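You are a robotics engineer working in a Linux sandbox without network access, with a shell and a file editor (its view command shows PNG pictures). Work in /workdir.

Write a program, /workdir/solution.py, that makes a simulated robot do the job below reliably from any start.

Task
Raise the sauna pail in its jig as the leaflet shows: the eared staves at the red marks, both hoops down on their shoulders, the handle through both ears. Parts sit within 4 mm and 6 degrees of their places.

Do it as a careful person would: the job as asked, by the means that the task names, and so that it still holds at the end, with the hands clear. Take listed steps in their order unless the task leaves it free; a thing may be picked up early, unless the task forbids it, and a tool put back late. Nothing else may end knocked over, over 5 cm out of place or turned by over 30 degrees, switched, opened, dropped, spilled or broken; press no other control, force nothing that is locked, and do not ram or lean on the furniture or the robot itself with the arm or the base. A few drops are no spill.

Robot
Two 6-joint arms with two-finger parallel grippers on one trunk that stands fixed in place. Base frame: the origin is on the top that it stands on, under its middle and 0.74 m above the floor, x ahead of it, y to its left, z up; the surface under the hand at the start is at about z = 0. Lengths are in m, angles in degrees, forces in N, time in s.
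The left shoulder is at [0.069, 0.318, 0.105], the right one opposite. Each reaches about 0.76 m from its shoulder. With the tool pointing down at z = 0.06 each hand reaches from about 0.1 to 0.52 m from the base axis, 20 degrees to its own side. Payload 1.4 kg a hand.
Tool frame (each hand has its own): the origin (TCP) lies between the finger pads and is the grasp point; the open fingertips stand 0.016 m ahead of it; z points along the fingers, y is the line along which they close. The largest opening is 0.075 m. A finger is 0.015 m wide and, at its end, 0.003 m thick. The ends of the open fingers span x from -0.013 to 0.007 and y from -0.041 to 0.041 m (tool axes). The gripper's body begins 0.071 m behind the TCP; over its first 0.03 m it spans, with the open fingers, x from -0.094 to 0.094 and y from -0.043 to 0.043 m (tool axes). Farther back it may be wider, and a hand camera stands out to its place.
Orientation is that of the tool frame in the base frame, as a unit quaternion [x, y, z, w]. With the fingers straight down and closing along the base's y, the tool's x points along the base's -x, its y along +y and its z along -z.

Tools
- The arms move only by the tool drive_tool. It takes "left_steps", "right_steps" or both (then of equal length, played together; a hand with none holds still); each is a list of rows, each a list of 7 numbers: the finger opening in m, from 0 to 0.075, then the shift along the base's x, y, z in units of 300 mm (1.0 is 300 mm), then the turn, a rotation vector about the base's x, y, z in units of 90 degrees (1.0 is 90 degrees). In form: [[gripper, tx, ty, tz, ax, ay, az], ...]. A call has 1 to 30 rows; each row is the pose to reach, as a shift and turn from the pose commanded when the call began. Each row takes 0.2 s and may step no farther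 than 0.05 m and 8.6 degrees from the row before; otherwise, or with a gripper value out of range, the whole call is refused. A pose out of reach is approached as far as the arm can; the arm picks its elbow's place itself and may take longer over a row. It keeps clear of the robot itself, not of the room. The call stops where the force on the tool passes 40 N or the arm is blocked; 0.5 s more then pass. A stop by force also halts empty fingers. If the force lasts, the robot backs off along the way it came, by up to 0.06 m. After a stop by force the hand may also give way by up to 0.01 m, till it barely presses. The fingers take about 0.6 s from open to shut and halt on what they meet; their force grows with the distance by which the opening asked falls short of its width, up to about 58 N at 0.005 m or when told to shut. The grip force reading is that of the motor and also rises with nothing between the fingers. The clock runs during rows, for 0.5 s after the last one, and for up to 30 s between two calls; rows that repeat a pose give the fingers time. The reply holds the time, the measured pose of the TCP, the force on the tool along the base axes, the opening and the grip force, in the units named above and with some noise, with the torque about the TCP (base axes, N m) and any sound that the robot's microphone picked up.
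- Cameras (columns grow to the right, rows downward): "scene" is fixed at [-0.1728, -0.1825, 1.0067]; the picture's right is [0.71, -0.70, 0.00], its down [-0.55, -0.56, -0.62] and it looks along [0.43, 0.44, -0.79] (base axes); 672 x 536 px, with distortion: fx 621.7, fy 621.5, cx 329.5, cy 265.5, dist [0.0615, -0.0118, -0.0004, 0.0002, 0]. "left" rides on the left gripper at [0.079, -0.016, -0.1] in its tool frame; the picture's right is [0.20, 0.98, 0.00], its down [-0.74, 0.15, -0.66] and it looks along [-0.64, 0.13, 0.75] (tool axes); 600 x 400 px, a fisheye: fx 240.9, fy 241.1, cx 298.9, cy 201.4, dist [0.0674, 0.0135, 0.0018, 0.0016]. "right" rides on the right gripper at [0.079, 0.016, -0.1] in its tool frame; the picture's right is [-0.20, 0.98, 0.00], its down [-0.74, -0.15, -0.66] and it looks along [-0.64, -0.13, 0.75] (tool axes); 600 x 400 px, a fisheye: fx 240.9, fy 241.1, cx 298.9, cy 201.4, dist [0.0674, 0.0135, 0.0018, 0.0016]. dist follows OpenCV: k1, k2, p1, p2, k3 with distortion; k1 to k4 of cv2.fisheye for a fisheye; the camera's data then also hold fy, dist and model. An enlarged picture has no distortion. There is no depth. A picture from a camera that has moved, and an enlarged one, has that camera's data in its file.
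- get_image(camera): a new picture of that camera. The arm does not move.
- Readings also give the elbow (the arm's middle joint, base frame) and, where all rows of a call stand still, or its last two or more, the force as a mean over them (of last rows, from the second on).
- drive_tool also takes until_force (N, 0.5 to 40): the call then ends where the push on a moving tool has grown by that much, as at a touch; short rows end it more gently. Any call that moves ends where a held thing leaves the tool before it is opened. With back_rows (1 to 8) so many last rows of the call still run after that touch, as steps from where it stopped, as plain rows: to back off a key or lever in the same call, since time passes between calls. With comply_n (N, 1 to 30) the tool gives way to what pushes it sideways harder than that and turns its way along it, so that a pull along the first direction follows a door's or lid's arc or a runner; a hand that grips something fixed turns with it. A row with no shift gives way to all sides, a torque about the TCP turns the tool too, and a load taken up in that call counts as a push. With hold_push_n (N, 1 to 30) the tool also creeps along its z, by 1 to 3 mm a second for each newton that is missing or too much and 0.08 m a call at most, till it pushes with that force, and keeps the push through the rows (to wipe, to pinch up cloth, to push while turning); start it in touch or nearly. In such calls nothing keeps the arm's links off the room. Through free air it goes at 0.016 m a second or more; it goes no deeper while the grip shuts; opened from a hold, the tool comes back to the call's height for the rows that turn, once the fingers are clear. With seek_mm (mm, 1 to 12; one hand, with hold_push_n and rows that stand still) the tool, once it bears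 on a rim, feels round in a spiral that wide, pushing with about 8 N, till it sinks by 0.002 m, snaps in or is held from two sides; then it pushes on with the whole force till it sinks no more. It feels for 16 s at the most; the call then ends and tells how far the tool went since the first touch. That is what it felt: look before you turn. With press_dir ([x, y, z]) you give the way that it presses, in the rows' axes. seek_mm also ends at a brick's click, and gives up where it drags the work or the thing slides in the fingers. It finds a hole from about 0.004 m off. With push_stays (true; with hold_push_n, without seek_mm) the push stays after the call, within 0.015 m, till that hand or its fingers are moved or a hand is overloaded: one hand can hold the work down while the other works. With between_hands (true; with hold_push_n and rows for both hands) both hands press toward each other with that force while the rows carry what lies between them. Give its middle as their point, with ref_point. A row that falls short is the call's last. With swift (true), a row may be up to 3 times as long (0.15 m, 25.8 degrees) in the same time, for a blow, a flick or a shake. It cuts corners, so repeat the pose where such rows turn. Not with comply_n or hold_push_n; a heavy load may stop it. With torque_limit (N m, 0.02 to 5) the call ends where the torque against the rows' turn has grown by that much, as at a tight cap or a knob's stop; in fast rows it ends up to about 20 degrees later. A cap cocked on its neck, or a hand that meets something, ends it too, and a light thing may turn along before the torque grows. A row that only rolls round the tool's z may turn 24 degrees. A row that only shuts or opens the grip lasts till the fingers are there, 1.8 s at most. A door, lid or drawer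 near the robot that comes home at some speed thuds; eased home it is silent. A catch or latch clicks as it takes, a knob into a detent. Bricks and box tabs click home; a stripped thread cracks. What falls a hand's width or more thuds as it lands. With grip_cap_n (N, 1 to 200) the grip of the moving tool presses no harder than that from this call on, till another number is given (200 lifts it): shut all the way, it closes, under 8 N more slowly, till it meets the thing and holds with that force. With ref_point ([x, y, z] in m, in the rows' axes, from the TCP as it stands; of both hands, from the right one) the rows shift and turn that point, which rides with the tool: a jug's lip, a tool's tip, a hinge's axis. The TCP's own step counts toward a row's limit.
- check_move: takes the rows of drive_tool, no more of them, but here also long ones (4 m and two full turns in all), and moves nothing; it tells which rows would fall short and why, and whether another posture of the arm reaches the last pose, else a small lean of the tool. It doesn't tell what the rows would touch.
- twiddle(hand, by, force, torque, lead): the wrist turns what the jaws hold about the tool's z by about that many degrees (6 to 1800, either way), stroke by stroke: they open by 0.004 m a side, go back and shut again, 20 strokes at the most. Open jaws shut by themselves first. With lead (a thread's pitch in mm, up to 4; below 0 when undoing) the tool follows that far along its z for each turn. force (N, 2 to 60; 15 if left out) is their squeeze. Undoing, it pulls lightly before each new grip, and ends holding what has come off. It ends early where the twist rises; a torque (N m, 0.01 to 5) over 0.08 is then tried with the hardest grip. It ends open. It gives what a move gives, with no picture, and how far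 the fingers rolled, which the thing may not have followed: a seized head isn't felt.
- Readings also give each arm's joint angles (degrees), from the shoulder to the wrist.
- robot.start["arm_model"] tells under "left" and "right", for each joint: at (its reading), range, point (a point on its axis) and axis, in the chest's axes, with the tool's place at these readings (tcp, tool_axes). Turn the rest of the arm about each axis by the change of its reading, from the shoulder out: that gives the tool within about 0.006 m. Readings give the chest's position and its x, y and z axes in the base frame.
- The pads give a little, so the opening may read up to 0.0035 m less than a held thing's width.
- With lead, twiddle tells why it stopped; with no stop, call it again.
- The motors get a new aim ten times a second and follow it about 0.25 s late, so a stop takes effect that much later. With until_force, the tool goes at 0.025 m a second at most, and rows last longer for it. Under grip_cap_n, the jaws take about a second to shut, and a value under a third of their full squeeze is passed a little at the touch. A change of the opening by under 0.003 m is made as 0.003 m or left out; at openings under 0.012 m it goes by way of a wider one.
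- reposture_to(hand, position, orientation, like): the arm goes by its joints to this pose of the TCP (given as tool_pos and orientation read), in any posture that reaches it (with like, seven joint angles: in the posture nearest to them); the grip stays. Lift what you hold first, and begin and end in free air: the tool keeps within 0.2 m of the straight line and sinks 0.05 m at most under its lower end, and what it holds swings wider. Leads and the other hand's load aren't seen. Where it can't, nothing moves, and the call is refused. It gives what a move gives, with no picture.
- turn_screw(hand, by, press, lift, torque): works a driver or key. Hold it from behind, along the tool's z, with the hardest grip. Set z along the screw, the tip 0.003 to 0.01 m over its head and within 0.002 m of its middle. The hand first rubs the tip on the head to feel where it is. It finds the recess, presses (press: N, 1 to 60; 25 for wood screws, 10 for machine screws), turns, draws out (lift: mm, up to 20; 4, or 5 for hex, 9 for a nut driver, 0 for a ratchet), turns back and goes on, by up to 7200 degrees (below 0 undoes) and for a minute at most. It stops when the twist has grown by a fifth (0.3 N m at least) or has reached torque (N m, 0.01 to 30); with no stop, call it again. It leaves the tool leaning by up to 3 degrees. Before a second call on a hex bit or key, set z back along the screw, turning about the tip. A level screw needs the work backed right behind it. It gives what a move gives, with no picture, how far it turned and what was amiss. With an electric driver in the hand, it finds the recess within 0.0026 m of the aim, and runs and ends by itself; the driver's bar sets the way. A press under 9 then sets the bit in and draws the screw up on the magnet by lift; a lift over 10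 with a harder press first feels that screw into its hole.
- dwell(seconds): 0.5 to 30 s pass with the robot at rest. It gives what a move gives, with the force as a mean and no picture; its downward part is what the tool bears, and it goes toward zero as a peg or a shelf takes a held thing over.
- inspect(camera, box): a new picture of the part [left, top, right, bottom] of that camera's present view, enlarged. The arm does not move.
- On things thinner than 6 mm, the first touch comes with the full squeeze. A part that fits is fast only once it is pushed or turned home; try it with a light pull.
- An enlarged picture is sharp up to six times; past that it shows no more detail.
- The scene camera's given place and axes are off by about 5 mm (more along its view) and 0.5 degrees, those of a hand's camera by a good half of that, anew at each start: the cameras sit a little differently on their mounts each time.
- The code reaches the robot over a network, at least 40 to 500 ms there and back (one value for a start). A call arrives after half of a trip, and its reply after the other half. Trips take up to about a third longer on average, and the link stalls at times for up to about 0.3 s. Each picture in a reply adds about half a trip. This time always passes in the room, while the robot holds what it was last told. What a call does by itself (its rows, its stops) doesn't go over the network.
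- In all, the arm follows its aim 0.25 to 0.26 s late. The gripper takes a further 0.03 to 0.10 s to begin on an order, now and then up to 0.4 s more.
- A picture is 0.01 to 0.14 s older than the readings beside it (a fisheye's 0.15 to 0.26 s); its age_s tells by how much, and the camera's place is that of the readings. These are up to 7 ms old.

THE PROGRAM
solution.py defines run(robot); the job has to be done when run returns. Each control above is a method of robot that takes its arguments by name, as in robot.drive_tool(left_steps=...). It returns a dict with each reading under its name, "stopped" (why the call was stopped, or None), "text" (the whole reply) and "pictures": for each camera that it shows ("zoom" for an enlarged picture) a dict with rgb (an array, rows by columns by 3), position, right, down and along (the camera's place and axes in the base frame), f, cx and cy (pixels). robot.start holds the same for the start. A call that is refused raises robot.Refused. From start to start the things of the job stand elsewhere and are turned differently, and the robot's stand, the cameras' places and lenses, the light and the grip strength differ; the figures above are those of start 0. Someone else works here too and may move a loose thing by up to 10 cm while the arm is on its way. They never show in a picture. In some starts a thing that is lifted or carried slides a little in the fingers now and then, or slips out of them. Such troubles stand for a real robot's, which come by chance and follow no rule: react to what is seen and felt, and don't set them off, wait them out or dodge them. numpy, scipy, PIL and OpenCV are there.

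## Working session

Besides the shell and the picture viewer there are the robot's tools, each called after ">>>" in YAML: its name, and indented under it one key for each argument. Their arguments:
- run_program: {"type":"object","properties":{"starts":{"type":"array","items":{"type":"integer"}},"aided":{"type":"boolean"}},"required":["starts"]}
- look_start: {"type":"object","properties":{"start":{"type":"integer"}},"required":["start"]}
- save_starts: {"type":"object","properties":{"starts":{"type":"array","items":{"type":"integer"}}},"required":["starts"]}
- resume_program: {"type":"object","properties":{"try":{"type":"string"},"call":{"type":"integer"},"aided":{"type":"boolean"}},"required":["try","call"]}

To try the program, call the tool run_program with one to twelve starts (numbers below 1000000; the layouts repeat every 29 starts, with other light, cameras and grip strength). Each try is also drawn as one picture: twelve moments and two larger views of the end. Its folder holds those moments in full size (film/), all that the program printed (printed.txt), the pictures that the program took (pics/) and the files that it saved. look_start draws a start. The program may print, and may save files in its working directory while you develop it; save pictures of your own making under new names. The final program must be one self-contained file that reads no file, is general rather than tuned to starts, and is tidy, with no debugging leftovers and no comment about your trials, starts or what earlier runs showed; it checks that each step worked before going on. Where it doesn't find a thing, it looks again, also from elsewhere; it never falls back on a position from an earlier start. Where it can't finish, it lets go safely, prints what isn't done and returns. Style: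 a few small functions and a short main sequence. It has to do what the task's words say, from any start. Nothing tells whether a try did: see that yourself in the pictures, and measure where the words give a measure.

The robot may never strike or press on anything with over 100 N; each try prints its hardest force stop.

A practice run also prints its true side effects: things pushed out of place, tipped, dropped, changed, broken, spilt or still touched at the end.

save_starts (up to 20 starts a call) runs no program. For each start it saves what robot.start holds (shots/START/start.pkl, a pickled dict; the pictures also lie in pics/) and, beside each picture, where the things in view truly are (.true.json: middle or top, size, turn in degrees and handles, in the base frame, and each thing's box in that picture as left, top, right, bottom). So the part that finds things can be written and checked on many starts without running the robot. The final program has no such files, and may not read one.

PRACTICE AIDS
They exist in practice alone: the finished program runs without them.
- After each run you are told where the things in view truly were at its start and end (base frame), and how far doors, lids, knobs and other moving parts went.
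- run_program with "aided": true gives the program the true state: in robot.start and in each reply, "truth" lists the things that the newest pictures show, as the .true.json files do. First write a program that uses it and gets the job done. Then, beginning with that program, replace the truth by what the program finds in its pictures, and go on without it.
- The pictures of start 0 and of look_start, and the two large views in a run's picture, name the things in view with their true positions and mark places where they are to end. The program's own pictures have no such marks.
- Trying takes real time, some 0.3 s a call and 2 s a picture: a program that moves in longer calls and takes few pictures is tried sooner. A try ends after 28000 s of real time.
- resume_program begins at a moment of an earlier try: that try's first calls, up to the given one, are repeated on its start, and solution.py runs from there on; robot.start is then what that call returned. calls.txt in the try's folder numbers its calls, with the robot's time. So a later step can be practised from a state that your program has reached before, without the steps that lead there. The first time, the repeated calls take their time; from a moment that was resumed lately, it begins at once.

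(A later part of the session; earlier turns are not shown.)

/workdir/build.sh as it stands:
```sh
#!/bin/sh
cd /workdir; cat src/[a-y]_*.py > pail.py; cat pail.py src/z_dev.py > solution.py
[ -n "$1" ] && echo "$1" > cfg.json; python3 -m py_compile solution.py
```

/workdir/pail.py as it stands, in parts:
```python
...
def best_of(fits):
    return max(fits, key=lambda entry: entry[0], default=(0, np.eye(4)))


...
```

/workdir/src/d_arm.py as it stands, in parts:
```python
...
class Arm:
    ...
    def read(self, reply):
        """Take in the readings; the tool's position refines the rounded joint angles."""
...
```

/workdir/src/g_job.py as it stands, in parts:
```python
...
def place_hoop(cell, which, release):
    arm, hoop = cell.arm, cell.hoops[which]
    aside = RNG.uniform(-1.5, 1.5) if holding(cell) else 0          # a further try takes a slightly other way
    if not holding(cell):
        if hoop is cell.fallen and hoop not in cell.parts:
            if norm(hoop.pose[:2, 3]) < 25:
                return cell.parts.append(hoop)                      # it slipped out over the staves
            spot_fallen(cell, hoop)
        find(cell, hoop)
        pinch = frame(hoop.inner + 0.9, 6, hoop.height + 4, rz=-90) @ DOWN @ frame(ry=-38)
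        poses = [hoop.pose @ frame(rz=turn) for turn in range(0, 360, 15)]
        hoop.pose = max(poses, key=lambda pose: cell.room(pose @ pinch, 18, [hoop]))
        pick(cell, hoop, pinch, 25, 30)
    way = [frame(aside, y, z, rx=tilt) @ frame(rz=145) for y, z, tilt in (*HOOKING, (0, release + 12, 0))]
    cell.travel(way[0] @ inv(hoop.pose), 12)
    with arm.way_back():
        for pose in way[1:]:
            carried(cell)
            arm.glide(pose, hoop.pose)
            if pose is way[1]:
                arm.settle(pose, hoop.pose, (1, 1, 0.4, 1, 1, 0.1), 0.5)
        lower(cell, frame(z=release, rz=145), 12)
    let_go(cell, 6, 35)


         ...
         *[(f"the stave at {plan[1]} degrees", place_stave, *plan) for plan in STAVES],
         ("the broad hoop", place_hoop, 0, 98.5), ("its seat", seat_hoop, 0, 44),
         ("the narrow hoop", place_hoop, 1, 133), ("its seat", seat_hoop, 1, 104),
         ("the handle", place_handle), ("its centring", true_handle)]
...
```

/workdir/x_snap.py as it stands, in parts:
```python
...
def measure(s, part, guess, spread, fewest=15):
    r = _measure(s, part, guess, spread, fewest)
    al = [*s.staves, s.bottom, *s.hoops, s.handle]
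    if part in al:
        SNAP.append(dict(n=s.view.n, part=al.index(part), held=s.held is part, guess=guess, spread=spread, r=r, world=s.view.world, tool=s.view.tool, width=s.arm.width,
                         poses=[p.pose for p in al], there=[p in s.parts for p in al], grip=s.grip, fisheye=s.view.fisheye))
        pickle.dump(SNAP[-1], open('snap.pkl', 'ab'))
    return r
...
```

```bash
cd /workdir; cat src/f_find.py src/z_dev.py x_snap.py; ls runs | tail -20
```

```text
# ---------------------------------------------------------------- finding things

TABLE_VIEWS = [(-30, -270, 250, 28, -20), (-100, 250, 250, 20, 0), (0, -260, 250, 28, -60),
               (60, 200, 250, 28, 0), (-180, -320, 250, 28, 30), (-120, 320, 250, 28, -30)]
PAIL_VIEWS = [(-20, -160, 220, 40, 60), (-20, 160, 220, 40, -40)]
HANDLE_VIEW = (-100, -10, 260, 40, -20)
SLANTS = [frame(rz=turn) @ frame(y=-80, rx=tilt) @ frame(y=80) for turn in range(0, 360, 20) for tilt in (9, 15, 21, 28)]


def grid(middle, reach, spacing=4):
    steps = np.arange(-reach, reach, spacing)
    return np.array([(x, y, 0) for x in steps for y in steps], float) + middle


def turned(angles):
    return [frame(rz=angle) for angle in angles]


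def search(cell, part, spots, attitudes, spread=ON_TABLE):
    """The best fit of a part in the last picture: the share of its edges found, and its pose."""
    guesses = scan(cell.view, part, spots, attitudes)
    return best_of(cell.measure(part, guess, spread, len(part.edges) / 3) for guess in guesses)


def find_station(cell):
    """Find the jig and the leaflet in the scene picture; if the arm is in the way, raise and swing it."""
    arm, leaflet, parts = cell.arm, make_leaflet(), cell.parts
    for swing in (0, -35, 70, 0):
        cell.view, cell.parts = cell.picture("scene"), []
        cell.view.tool = cell.view.world @ arm.pose()
        share, pose = search(cell, cell.jig, grid(arm.pivots[0] * (1, 1, 0) + (350, 0, 0), 350, 5), turned(range(-8, 9, 4)))
        leaflet_share, leaflet.pose = search(cell, leaflet, grid(pose[:3, 3] + (400, 0, 0), 280, 5), turned(range(-12, 13, 3)))
        cell.parts = parts
        if min(share, leaflet_share) > 0.48:
            break
        arm.line(reachable(arm, looking(arm, *arm.pose()[:2, 3], 250, 25)))
        arm.follow(np.linspace(arm.q, arm.q + (swing, 0, 0, 0, 0, 0), 20))
    else:
        raise Trouble("the jig and its leaflet were not found")
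    arm.base, leaflet.pose, cell.scene.world = inv(pose), inv(pose) @ leaflet.pose, cell.view.world @ pose
    cell.shoulder.pose = arm.base @ frame(*arm.pivots[0])
    cell.parts.append(leaflet)


def calibrate_arm(cell):
    """Look at the jig and at the fingers in several postures, then round the table."""
    seen = 0
    for viewpoint in ((), (-70, 0, 250, 25, 0), (-30, -40, 250, 25, -80), (-30, 40, 250, 25, 80)):
        seen += cell.look(*viewpoint)
        cell.calibrate(cell.hand, lambda z: inv(cell.arm.mount(z)))
    require(seen > 1, "the hand camera does not find the jig")
    for viewpoint in TABLE_VIEWS[:2]:
        cell.look(*viewpoint)
        for piece in (cell.bottom, *cell.hoops, cell.handle):
            if piece not in cell.parts:
                spot(cell, piece)


def spot(cell, piece):
    """Search the last picture for a loose piece, and note it if it is there."""
    spots = grid(CRADLE, 60, 3) if piece is cell.handle else grid((0, 0, 0), 550)
    share, pose = search(cell, piece, spots, turned(piece.turns), piece.spread)
    if share > (0.5 if piece in cell.hoops else FOUND):
        piece.pose = pose
        cell.parts.append(piece)


def spot_fallen(cell, hoop):
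    """Search scene pictures for a fallen hoop, which may lie on a rack or lean on something."""
    spots = grid(hoop.pose[:3, 3] * (1, 1, 0), 200)
    spots, hoop.spread = spots[norm(spots, axis=1) > 110], (4, 4, 4, 2, 2, 0.01)
    for viewpoint in sorted(TABLE_VIEWS[:2], key=lambda place: place[1] * hoop.pose[1, 3]):
        cell.look(*viewpoint)
        cell.align(cell.picture("scene"), cell.scene.world, cell.jig, SCENE_PLAY)
        for attitudes, tilt in (([frame(), frame(z=RIM)], 0.3), (SLANTS, 2)):
            share, pose = search(cell, hoop, spots, attitudes, (4, 4, 1, tilt, tilt, 0.01))
            if share > FOUND:
                hoop.pose = pose
                return cell.parts.append(hoop)


def find(cell, piece):
    """Look for a piece from one place after another, first near where it last was."""
    for viewpoint in sorted(TABLE_VIEWS, key=lambda place: norm(place[:3] - piece.pose[:3, 3])):
        if piece not in cell.parts:
            cell.look(*viewpoint)
            spot(cell, piece)
    require(piece in cell.parts, f"the {piece.name} was not found")


def confirm(cell, piece, least):
    """Look at a piece again; if it ought to show and does not, forget its place."""
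    cell.look()
    share, pose = cell.measure(piece, piece.pose, piece.spread, 70)
    if share > least:
        piece.pose = pose
    elif share:
        cell.parts.remove(piece)
        raise Trouble(f"the {piece.name} is not where it was")


def sightings(cell, piece, spread, guesses, viewpoints=((), *PAIL_VIEWS, HANDLE_VIEW)):
    """The poses at which the hand's and the scene camera find a piece, from one viewpoint after another."""
    for viewpoint in viewpoints:
        for picture in (lambda: cell.look(*viewpoint), lambda: cell.overview(guesses[0][:3, 3])):
            if picture() and cell.locate(piece, spread, 0.45, guesses):
                yield piece.pose

# ================================================================ development harness
import os, pickle, time, traceback, json
np.set_printoptions(precision=2, suppress=True, linewidth=220)
CFG = json.load(open('/workdir/cfg.json'))
class Rec:
    def __init__(s, robot, n=0): s.r, s.start, s.Refused, s.n, s.truth, s.t = robot, robot.start, robot.Refused, n, None, 0
    def __getattr__(s, name):
        f = getattr(s.r, name)
        def g(**k):
            o = f(**k); s.n += 1
            if o.get('truth'): s.truth = o['truth']
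            if 'reach' in o['text'] or o.get('stopped') or 'hear' in o['text'] or 'sound' in o['text']:
                log('   !!', s.n, o.get('stopped'), [l for l in o['text'].split('\n') if 'reach' in l or 'hear' in l or 'sound' in l], both=True)
            return o
        return g
def log(*a, both=False):
    with open('log.txt', 'a') as f: print(*a, file=f)
    if both: print(*a)
_near = near
def near(pose, goal, d, a):
    r = _near(pose, goal, d, a); log('   near', r, offset(inv(goal) @ pose, np.eye(4)), d, a); return r
_require = require
def require(c, text):
    if not c: log(f'   TROUBLE at call {REC.n}:', text, both=True)
    _require(c, text)
_carried = carried
def carried(cell):
    g = cell.grip; r = _carried(cell)
    if g is not cell.grip and cell.held: log(f'   SLID at call {REC.n}', cell.held.name, offset(cell.grip @ inv(g), np.eye(4)), both=True)
    return r
_set = Cell.set_fingers
def set_fingers(s, o):
    _set(s, o)
    if o == 0: log('   width', s.arm.width)
Cell.set_fingers = set_fingers
REC = None; COUNT = [0]
_view_init = View.__init__
def view_init(s, p):
    _view_init(s, p); s.rgb = p['rgb']; s.n = REC.n; s.ov = None
View.__init__ = view_init
_fit = fit
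def fit(view, part, place, cov, scenery, *a):
    r = _fit(view, part, place, cov, scenery, *a)
    pose = place(r[0]); e = view.visible(part.edges, pose, scenery(pose))
    if CFG.get('verbose', 1) and (part.name != 'jig' or len(e)): log(f'   [{view.n}] {part.name} {r[2]:.2f} n{len(e)}', r[0] if len(r[0]) < 7 else offset(inv(pose), inv(place(0 * r[0]))))
    if CFG.get('overlay', 1):
        if view.ov is None: view.ov = cv2.resize(view.rgb[:, :, ::-1], None, fx=2, fy=2, interpolation=cv2.INTER_CUBIC)
        if len(e):
            for p in view.outline(e, pose)[1]:
                cv2.circle(view.ov, tuple(np.round((p * 2 + .5) * 16).astype(int)), 11, (0, 0, 255) if r[2] < FOUND else (255, 255, 0) if part.name == 'jig' else (0, 255, 0), -1, cv2.LINE_AA, 4)
        os.makedirs('ov', exist_ok=True); cv2.imwrite(f'ov/{view.n:04d}.jpg', view.ov)
    if CFG.get('keep'):
        os.makedirs('fits', exist_ok=True); COUNT[0] += 1
        pickle.dump(dict(n=view.n, name=part.name, pose=pose, prior=place(0 * r[0]), share=r[2], scenery=[(p.name, m) for p, m in scenery(pose)], width=REC.cell.arm.width), open(f'fits/{COUNT[0]:04d}.pkl', 'wb'))
        if not os.path.exists(f'fits/v{view.n:04d}.png'): cv2.imwrite(f'fits/v{view.n:04d}.png', view.rgb[:, :, ::-1])
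    return r
_settle = Arm.settle
def settle(s, *a, **k):
    n = REC.n; r = _settle(s, *a, **k)
    if CFG.get('verbose', 1): log(f'   settle {r:.2f} in {REC.n - n}')
    return r
Arm.settle = settle
SERVO = []
_follow = Arm.follow
def follow(s, path, *a, **k):
    q0, m0, lead = s.q.copy(), s.motor.copy(), s.lead.copy(); drive = s.drive; got = []
    s.drive = lambda aims, **o: (got.append(np.array(aims)), drive(aims, **o))
    try: _follow(s, path, *a, **k)
    finally: del s.drive
    SERVO.append(dict(n=REC.n, q0=q0, m0=m0, lead=lead, path=path, aims=got[0], q=s.q.copy(), m=s.motor.copy(), force=s.force, held=REC.cell.held and REC.cell.held.name))
Arm.follow = follow
_route = route
def route(a, b, free):
    t = time.time(); r = _route(a, b, free)
    if CFG.get('verbose', 1): log(f'   route {len(r)} rows {time.time() - t:.1f}s')
    return r
def zoom(cell, name, point, size=100):
    v = cell.view; C = inv(v.world); u = v.project(apply(inv(C), np.array([point], float)))[0]
    u = np.clip(u, size / 2, (600 - size / 2, 400 - size / 2))
    p = cell.robot.inspect(camera='left', box=[int(u[0] - size / 2), int(u[1] - size / 2), int(u[0] + size / 2), int(u[1] + size / 2)])['pictures']['zoom']
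    z = View(p); rel = inv(v.stated) @ z.stated; rel[:3, 3] = 0
    os.makedirs('zoom', exist_ok=True); cv2.imwrite(f'zoom/{name}.png', p['rgb'][:, :, ::-1])
    pickle.dump((p, C @ rel, cell.arm.pose(), {q.name + str(i): q.pose for i, q in enumerate(cell.parts)}, cell.held and cell.held.pose), open(f'zoom/{name}.pkl', 'wb'))
if CFG.get('extra'): exec(open(CFG['extra']).read())
def dump(cell):
    parts = {id(p): p for p in [*cell.parts, *cell.staves, cell.hand]}
    d = dict(cell.__dict__); d.pop('robot'); d.pop('view', None); sc = d.pop('scene'); d['scene_'] = {k: v for k, v in sc.__dict__.items() if k not in ('image', 'rgb', 'ov')}; d.pop('ears'); a = dict(cell.arm.__dict__); a.pop('robot'); d['arm'] = a
    enc = lambda v: ('P', id(v)) if isinstance(v, Part) else [enc(x) for x in v] if isinstance(v, list) else v
    for v in [*d.values(), *cell.hoops]:
        if isinstance(v, Part): parts[id(v)] = v
    return {k: enc(v) for k, v in d.items()}, {k: dict(p.__dict__) for k, p in parts.items()}
def restore(d, parts, robot):
    P = {}
    for k, v in parts.items(): P[k] = Part.__new__(Part); P[k].__dict__.update(v)
    dec = lambda v: P[v[1]] if isinstance(v, tuple) and v[0] == 'P' else [dec(x) for x in v] if isinstance(v, list) else v
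    cell = Cell.__new__(Cell); cell.__dict__.update({k: dec(v) for k, v in d.items()}); cell.robot = robot
    cell.__dict__.setdefault('fallen', None); cell.__dict__.setdefault('play', LOOSE)
    cell.ears = {-1: cell.staves[9], 1: cell.staves[4]}
    a = Arm.__new__(Arm); a.__dict__.update(d['arm']); a.robot = robot; cell.arm = a
    if 'scene_' in d: cell.scene = View.__new__(View); cell.scene.__dict__.update(d['scene_'])
    elif robot: cell.scene = View(robot.get_image(camera='scene')['pictures']['scene']); cell.scene.world = cell.scene.world @ inv(a.base)
    return cell
def run(robot):
    global REC
    REC = Rec(robot); first = 0
    if CFG.get('resume'):
        first, REC.n, d, parts = pickle.load(open(CFG['resume'], 'rb')); cell = restore(d, parts, REC)
    else: cell = Cell(REC)
    REC.cell = cell; t0 = time.time(); marks = []
    try:
        for k, (name, *step) in enumerate(STEPS[:CFG.get('stop', 99)]):
            if k < first: continue
            pickle.dump((k, REC.n, *dump(cell)), open(f'ck{k:02d}.pkl', 'wb'))
            log(f'== {k} {name}: call {REC.n}, {time.time() - t0:.0f}s'); marks.append(f'{k}:{REC.n}')
            if not persist(cell, *step): log('NOT DONE', name, both=True); pickle.dump((k, REC.n, *dump(cell)), open('ckfail.pkl', 'wb')); persist(cell, put_back); break
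        pickle.dump((k + 1, REC.n, *dump(cell)), open(f'ck{k + 1:02d}.pkl', 'wb')); log(f'== end: call {REC.n}, {time.time() - t0:.0f}s cpu {time.process_time():.0f}', *marks, both=True)
    except Exception:
        log('call', REC.n, traceback.format_exc()[-900:], both=True)
    pickle.dump(SERVO, open('servo.pkl', 'wb'))
SNAP = []
_measure = Cell.measure
def measure(s, part, guess, spread, fewest=15):
    r = _measure(s, part, guess, spread, fewest)
    al = [*s.staves, s.bottom, *s.hoops, s.handle]
    if part in al:
        SNAP.append(dict(n=s.view.n, part=al.index(part), held=s.held is part, guess=guess, spread=spread, r=r, world=s.view.world, tool=s.view.tool, width=s.arm.width,
                         poses=[p.pose for p in al], there=[p in s.parts for p in al], grip=s.grip, fisheye=s.view.fisheye))
        pickle.dump(SNAP[-1], open('snap.pkl', 'ab'))
    return r
Cell.measure = measure
031_start12
031_start14
031_start2
031_start22
031_start3
031_start5
031_start6
031_start7
031_start9
032_start6
033_start6
034_start6
035_start31
035_start32
035_start35
035_start38
035_start40
035_start41
035_start43
035_start51
```

```bash
cd /workdir; python3 - <<'E'
import re
p='src/f_find.py'; s=open(p).read()
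s=s.replace("""    share, pose = cell.measure(piece, piece.pose, piece.spread, 70)
    if share > least:""","""    first = cell.measure(piece, piece.pose, piece.spread, 70)
    share, pose = best_of([first, cell.measure(piece, first[1], piece.spread, 70)])
    if share > least:""")
open(p,'w').write(s)
E
./build.sh '{"keep":0,"extra":"/workdir/x_snap.py"}'; cat t_m5.py | head -60; time python3 t_m5.py 3 2>&1 | tail -30
```

```text
from t_mock import *
_l=S.lower; done=set()
def lower(cell,*a):
    if cell.held not in done: done.add(cell.held); raise S.Trouble('forced')
    _l(cell,*a)
S.lower=lower
_p=S.persist
def persist(cell,step,*a):
    t=time.time(); r=_p(cell,step,*a); print(step.__name__,a,r,round(time.time()-t,1),flush=True); return r
S.persist=persist
go(int(sys.argv[1]),only=17)
calibrate_arm () True 1.9
  bottom at [134. 349.] lean 30.0 room -0.12
place_bottom () True 5.0
Trouble: forced
place_stave (4, 90, -1, 38, 4, 145) True 15.2
Trouble: forced
place_stave (9, 270, 1, 45, 8, 145) True 9.0
Trouble: forced
place_stave (0, 126, -1, 40, -7, 122) True 4.0
Trouble: forced
place_stave (6, 234, 1, 42, -9, 123) True 4.7
Trouble: forced
place_stave (5, 198, -1, -5, 0, 113) True 9.8
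Trouble: forced
place_stave (2, 162, -1, 25, -5, 123) True 14.4
Trouble: forced
place_stave (1, 54, -1, 0, -8, 119) True 3.6
Trouble: forced
place_stave (3, 18, -1, 15, 0, 113) True 4.0
Trouble: forced
place_stave (7, 306, 1, 0, 0, 119) True 3.0
Trouble: forced
place_stave (8, 342, 1, 25, -5, 123) True 5.3
Trouble: forced
place_hoop (0, 98.5) True 4.1
seat_hoop (0, 44) True 0.8
Trouble: forced
place_hoop (1, 133) True 2.8
seat_hoop (1, 104) True 1.0
start 3 calls 746 rows 3313 time 89
real	1m29.494s
user	1m29.201s
sys	0m0.296s
```

```bash
cd /workdir; for r in runs/035_start* runs/031_start*; do echo $r; awk '/^== 13/,/^== 17/' $r/log.txt | grep -E "near|==|TROUB|SLID" | awk '{$1=$1};1' | cut -c1-110 | tr '\n' ';' | sed 's/near //g; s/call [0-9]*, [0-9]*s//g'; echo; done | cut -c1-1200
```

```text
runs/035_start31
== 13 the broad hoop: ;True [-0.09 0.19 0.3 -0.05 0.12 0.01] 6 6;TROUBLE at call 407: the broad hoop slipped out of the fingers;True [ 1.83 -0.81 0.32 0.19 0.04 -0.07] 6 6;True [ 0.17 -0.52 0.71 -0.2 0. -0.05] 3 2.5;True [ 0.63 0.11 -0.16 -0.08 -0.11 -0.09] 4 3;== 14 its seat: ;True [-0.2 0.27 1.18 0.08 0.14 -0. ] 3.5 3;== 15 the narrow hoop: ;True [ 0.97 -0.78 0.5 0.24 0. 0.08] 6 6;True [ 0.38 0.12 0.47 -0.13 0.14 0.13] 3 2.5;True [ 0.04 -0.11 -0.51 0.22 -0.21 -0.01] 4 3;== 16 its seat: ;True [-0.2 -0.01 1.33 0.36 -0.66 0. ] 3.5 3;== 17 the handle: ;
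runs/035_start32
== 13 the broad hoop: ;True [ 1.07 -0.98 0.55 0.19 0.01 -0.01] 6 6;True [-0.42 -0.24 0.41 -0.02 -0.06 -0.02] 3 2.5;True [ 0.2 -0.29 0.6 0.12 0. 0.08] 4 3;== 14 its seat: ;True [-0.55 -0.39 2.91 0.64 -0.94 0. ] 3.5 3;== 15 the narrow hoop: ;True [-0.62 0.29 -0.22 -0.33 -0.28 -0.17] 6 6;True [-0.28 0.52 -0.32 0.14 0.11 -0.1 ] 3 2.5;True [-0.29 -0.24 0.31 0.06 -0.04 -0.01] 4 3;== 16 its seat: ;True [-0.29 -0.04 1.19 0.34 -0.3 0. ] 3.5 3;== 17 the handle: ;
runs/035_start35
== 13 the broad hoop: ;True [ 0.17 0.22 -0.9 -0.13 0.1 -0.01] 6 6;True [-0.36 0.64 0.9 -0.2 0.67 -0.48] 3 2.5;True [ 0.88 -0.12 -1.67 0.16 -0.39 0.35] 4 3;== 14 its seat: ;True [ 0. -0.56 2.13 0.67 -0.31 0. ] 3.5 3;== 15 the narrow hoop: ;True [ 1.14 -0.56 0.84 0.07 0.27 -0.07] 6 6;True [-0.18 0.15 0.3 0.07 0.12 -0.23] 3 2.5;True [ 0.21 0.06 0.27 -0.13 -0.25 -0.27] 4 3;== 16 its seat: ;True [-0.17 0.21 0.09 -0.28 0.04 0. ] 3.5 3;== 17 the handle: ;
runs/035_start38
== 13 the broad hoop: ;True [ 0.31 -0.49 0.36 0.17 0.25 -0.05] 6 6;True [-0.09 0.42 -0.55 0.06 0.22 -0.12] 3 2.5;True [-0.9 -1.37 3.42 -0.11 0.34 0.05] 4 3;== 14 its seat: ;True [ 0.1 -0.09 2.48 0.32 -0.51 0. ] 3.5 3;== 15 the narrow hoop: ;TROUBLE at call 491: the way is blocked;True [ 0.91 0.4 1.3 0.05 0.04 -0.31] 6 6;True [ 0.19 0.76 -1.18 0.21 -0.08 0.05] 3 2.5;True [-1.05 -0.44 0.32 0.17 0.02 -0.01] 4 3;== 16 its seat: ;True [-0.06 -0.03 2.93 0.38 -0.57 0. ] 3.5 3;== 17 the handle: ;
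runs/035_start40
== 13 the broad hoop: ;True [ 1.45 -1.19 0.07 0.18 0.2 -0.14] 6 6;True [-0.05 0.55 0.1 -0.04 0.07 -0.13] 3 2.5;True [-0.1 -0.25 0.33 -0.07 0.07 -0.01] 4 3;== 14 its seat: ;True [-0.09 -0.2 2.78 0.64 -0.43 -0. ] 3.5 3;== 15 the narrow hoop: ;True [-0.03 -0.36 0.37 -0.06 -0.18 -0.12] 6 6;True [ 0.21 -0.77 0.17 -0.09 0.06 0.12] 3 2.5;True [-0.33 0.92 0. 0.05 -0.12 -0.28] 4 3;== 16 its seat: ;True [ 0.01 0.15 0.71 -0.3 -0.08 0. ] 3.5 3;== 17 the handle: ;
runs/035_start41
== 13 the broad hoop: ;True [ 0.57 0.01 0.48 0.21 -0.09 -0.05] 6 6;True [ 0.62 0.26 -0.35 -0.08 0.06 0.14] 3 2.5;True [ 0.65 0.85 -0.01 0.22 -0.19 0.12] 4 3;== 14 its seat: ;True [-0.14 0.09 0.44 -0.38 -0.68 0. ] 3.5 3;== 15 the narrow hoop: ;True [ 0.84 -0.58 0.83 0.04 -0.34 0.04] 6 6;True [ 0.1 0.14 -0.99 0.19 -0.25 -0.21] 3 2.5;True [0.53 0.49 0.12 0.04 0. 0.23] 4 3;== 16 its seat: ;True [ 0.08 0.14 0.44 0.08 0.14 -0. ] 3.5 3;== 17 the handle: ;
runs/035_start43
== 13 the broad hoop: ;True [ 0.42 1.52 0.47 -0.26 0.12 -0.29] 6 6;True [-0.66 0.68 -0.42 -0.05 0.23 -0.11] 3 2.5;True [-0.59 -1.06 3.26 -0.47 0.47 0.14] 4 3;== 14 its seat: ;True [ 0.39 0.16 1.22 -0.12 -0.44 0. ] 3.5 3;== 15 the narrow hoop: ;True [ 1.47 0.42 0.37 -0.33 0.05 0.12] 6 6;True [ 0.13 0.42 -0.81 0.01 -0.15 -0.17] 3 2.5;True [-0.17 -0.06 0.22 -0.1 -0.03 -0.08] 4 3;== 16 its seat: ;True [-0.17 -0.1 1.05 0.15 -0.57 0. ] 3.5 3;== 17 the handle: ;
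runs/035_start51
== 13 the broad hoop: ;False [ -4.86 -18.34 5.76 -0.24 -0.19 0.25] 6 6;TROUBLE at call 414: the fingers are not round the broad hoop;TROUBLE at call 420: the way is blocked;True [ 0.99 -1.1 -0.08 0.45 -0.02 -0.25] 6 6;TROUBLE at call 437: the arm was stopped: stopped in row 30 (left hand): the held thing left the tool; the com;True [ 0.82 -0.95 0.73 0.22 0.13 -0.04] 6 6;True [-0.9 0.13 0.05 0.2 -0.01 0.16] 3 2.5;True [ 0.38 0.21 0.73 -0.22 0.22 -0.03] 4 3;== 14 its seat: ;True [-0.23 -0.02 1.55 0.34 -0.59 0. ] 3.5 3;== 15 the narrow hoop: ;True [-0.51 0.22 0.41 0.36 -0.16 -0.42] 6 6;True [-0.04 0.13 0.32 0.02 0.17 -0.16] 3 2.5;True [ 0.13 -0.6 0.25 0.03 -0.22 0.17] 4 3;== 16 its seat: ;True [-0.53 -0.01 1.35 0.06 -0.55 0. ] 3.5 3;== 17 the handle: ;
runs/031_start0
== 13 the broad hoop: ;True [-0.12 -1.61 0.54 0.03 -0.01 0.07] 6 6;== 14 its seat: ;True [ 0.41 0.15 0.67 -0.22 -0.42 0. ] 3.5 3;== 15 the narrow hoop: ;True [ 0.54 -0.37 0.08 0.12 0.16 -0.24] 6 6;== 16 its seat: ;True [-0.19 0.26 0.67 -0.03 -0.09 0. ] 3.5 3;== 17 the handle: ;
runs/031_start10

runs/031_start11
== 13 the broad hoop: ;True [ 0.63 -0.83 0.85 0.52 0.35 -0.13] 6 6;== 14 its seat: ;True [-0.2 0.11 1.69 0.13 -0.67 0. ] 3.5 3;== 15 the narrow hoop: ;TROUBLE at call 498: the way is blocked;True [-0.36 0.53 1.07 -0.04 -0.28 0.07] 6 6;== 16 its seat: ;True [-0.06 0.05 0.26 -0.57 0.29 0. ] 3.5 3;== 17 the handle: ;
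runs/031_start12

runs/031_start14
== 13 the broad hoop: ;True [ 1.24 -0.17 1. -0.16 0.21 -0.11] 6 6;== 14 its seat: ;True [-0.17 0.36 0.61 -0.26 -0.27 0. ] 3.5 3;True [ 0.1 -0.12 2. 0.55 -0.49 -0. ] 3.5 3;== 15 the narrow hoop: ;True [-0.28 0. 0.75 0.07 -0.18 -0.01] 6 6;== 16 its seat: ;True [-0.21 0.31 -0.38 -0.48 -0.04 0. ] 3.5 3;True [-0.12 0.27 0.03 -0.39 0.22 0. ] 3.5 3;== 17 the handle: ;
runs/031_start2
== 13 the broad hoop: ;True [-0.61 0.47 0.68 -0.09 -0.13 0.15] 6 6;== 14 its seat: ;True [-0.1 0.33 0.78 -0.03 0.12 -0. ] 3.5 3;True [-0.22 -0.04 2.34 0.31 -0.36 0. ] 3.5 3;== 15 the narrow hoop: ;True [-0.54 1.02 0.6 -0.01 -0.53 0.05] 6 6;TROUBLE at call 566: the way is blocked;== 16 its seat: ;True [-0.05 0.47 0.21 -0.3 0.03 -0. ] 3.5 3;True [ 0.02 0.22 1.09 -0.09 -0.02 -0. ] 3.5 3;== 17 the handle: ;
runs/031_start22
== 13 the broad hoop: ;True [ 0.44 -0.58 -0.03 0.45 -0.02 -0.14] 6 6;== 14 its seat: ;True [ 0.03 0.26 0.78 -0.37 0.01 -0. ] 3.5 3;True [-0.23 -0.08 2.06 0.05 -0.42 0. ] 3.5 3;== 15 the narrow hoop: ;True [ 0.37 0.69 0.02 -0.07 0.18 0.12] 6 6;== 16 its seat: ;True [-0.12 0.02 0.66 -0.27 0.13 0. ] 3.5 3;True [-0. 0.1 1.34 -0.17 0.24 -0. ] 3.5 3;== 17 the handle: ;
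runs/031_start3
== 13 the broad hoop: ;True [ 0.24 0.41 0.52 0.04 0.05 -0.04] 6 6;== 14 its seat: ;True [-0.13 0.13 2.35 0.64 -0.54 0. ] 3.5 3;False [ 0.04 -0.49 4.85 1.46 -1.22 0. ] 3.5 3;True [ 0.25 -0.16 1.34 0.11 0.52 0. ] 3.5 3;== 15 the narrow hoop: ;True [ 0.84 1.28 0.34 -0.36 0.09 0.09] 6 6;== 16 its seat: ;True [-0.32 -0. 0.73 0.06 -0.11 0. ] 3.5 3;True [ 0.25 0.34 1.08 -0.08 -0.15 0. ] 3.5 3;== 17 the handle: ;
runs/031_start5
== 13 the broad hoop: ;True [ 0.31 0.11 0.01 0.07 -0.14 0.01] 6 6;== 14 its seat: ;True [-0.68 -0.17 2.55 0.35 -0.8 -0. ] 3.5 3;== 15 the narrow hoop: ;True [-0.26 0.35 -0.75 -0.07 0.21 -0.03] 6 6;== 16 its seat: ;True [-0.32 0.2 -0.31 -0.68 -0.36 0. ] 3.5 3;== 17 the handle: ;
runs/031_start6
== 13 the broad hoop: ;True [-0.06 0.38 0.16 -0.29 0.34 0.06] 6 6;TROUBLE at call 398: the arm was stopped: stopped in row 9 (left hand): the held thing left the tool; the comm;True [ 0.88 -0.03 -0.13 -0.05 -0.05 0.12] 6 6;== 14 its seat: ;True [-0.22 0.05 2.35 0.48 -0.78 0. ] 3.5 3;== 15 the narrow hoop: ;True [ 0.31 -0.78 1.13 0.15 -0.14 -0.04] 6 6;TROUBLE at call 501: the arm was stopped: stopped in row 30 (left hand): the held thing left the tool; the com;TROUBLE at call 515: the narrow hoop was not found;TROUBLE at call 531: the narrow hoop was not found;TROUBLE at call 547: the narrow hoop was not found;== end:  cpu 167 0:0 1:1 2:16 3:42 4:76 5:114 6:147 7:182 8:218 9:249 10:288 11:321 12:350 13:3;
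runs/031_start7
== 13 the broad hoop: ;True [ 0.02 0.35 0.03 -0.19 -0.1 -0.05] 6 6;TROUBLE at call 561: the way is blocked;TROUBLE at call 662: the way is blocked;TROUBLE at call 756: the way is blocked;SLID at call 792 broad hoop [-1.89 -0.49 -0.3 -0.67 5.07 0.26];== 14 its seat: ;True [-0.43 0.12 2.37 0.3 -0.5 0. ] 3.5 3;== 15 the narrow hoop: ;True [-2.6 0.25 0.11 0.06 -0.4 -0.28] 6 6;TROUBLE at call 915: the way is blocked;== 16 its seat: ;True [-0.09 0.26 0.24 -0.63 -0.23 0. ] 3.5 3;== 17 the handle: ;
runs/031_start9
== 13 the broad hoop: ;True [-0.76 -0.03 -0.11 0.05 -0.32 0.31] 6 6;== 14 its seat: ;False [-0.25 -0.17 3.68 1.2 -0.54 -0. ] 3.5 3;False [ 0.13 -0.92 4.34 1.4 -0.24 -0. ] 3.5 3;False [ 0.01 -0.65 3.78 1.27 -0.81 0. ] 3.5 3;True [ 0.02 0.11 2.96 0.82 -0.42 -0. ] 3.5 3;== 15 the narrow hoop: ;True [ 1.28 0.01 -0.68 0.21 0.29 0.05] 6 6;SLID at call 531 narrow hoop [ 0.26 -0.2 1.85 0.07 -1.22 -0.36];== 16 its seat: ;True [-0.28 -0.14 0.54 -0.2 0.04 0. ] 3.5 3;== 17 the handle: ;
```

```bash
cd /workdir; sed -i 's/hoop.height + 4, rz=-90/hoop.height + 4.5, rz=-90/; s/place_hoop, 0, 98.5/place_hoop, 0, 99.5/; s/place_hoop, 1, 133)/place_hoop, 1, 134)/' src/g_job.py; grep -n "hoop.height + 4\|place_hoop, " src/g_job.py; grep "== 13" runs/035_start31/log.txt runs/035_start51/log.txt; ./build.sh '{"keep":0,"extra":"/workdir/x_snap.py","resume":"/workdir/runs/035_start31/ck13.pkl"}'
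```

```text
165:        pinch = frame(hoop.inner + 0.9, 6, hoop.height + 4.5, rz=-90) @ DOWN @ frame(ry=-38)
327:         ("the broad hoop", place_hoop, 0, 99.5), ("its seat", seat_hoop, 0, 44),
328:         ("the narrow hoop", place_hoop, 1, 134), ("its seat", seat_hoop, 1, 104),
runs/035_start31/log.txt:== 13 the broad hoop: call 396, 1997s
runs/035_start51/log.txt:== 13 the broad hoop: call 403, 1968s
```

```bash
cd /workdir; ./build.sh '{"keep":0,"extra":"/workdir/x_snap.py"}'; cp -r src old/src_036; cat cfg.json; df -h /workdir | tail -1; du -sh runs
```

```text
{"keep":0,"extra":"/workdir/x_snap.py"}
/dev/vda        252G  6.7G   75G   9% /
5.2G	runs
```

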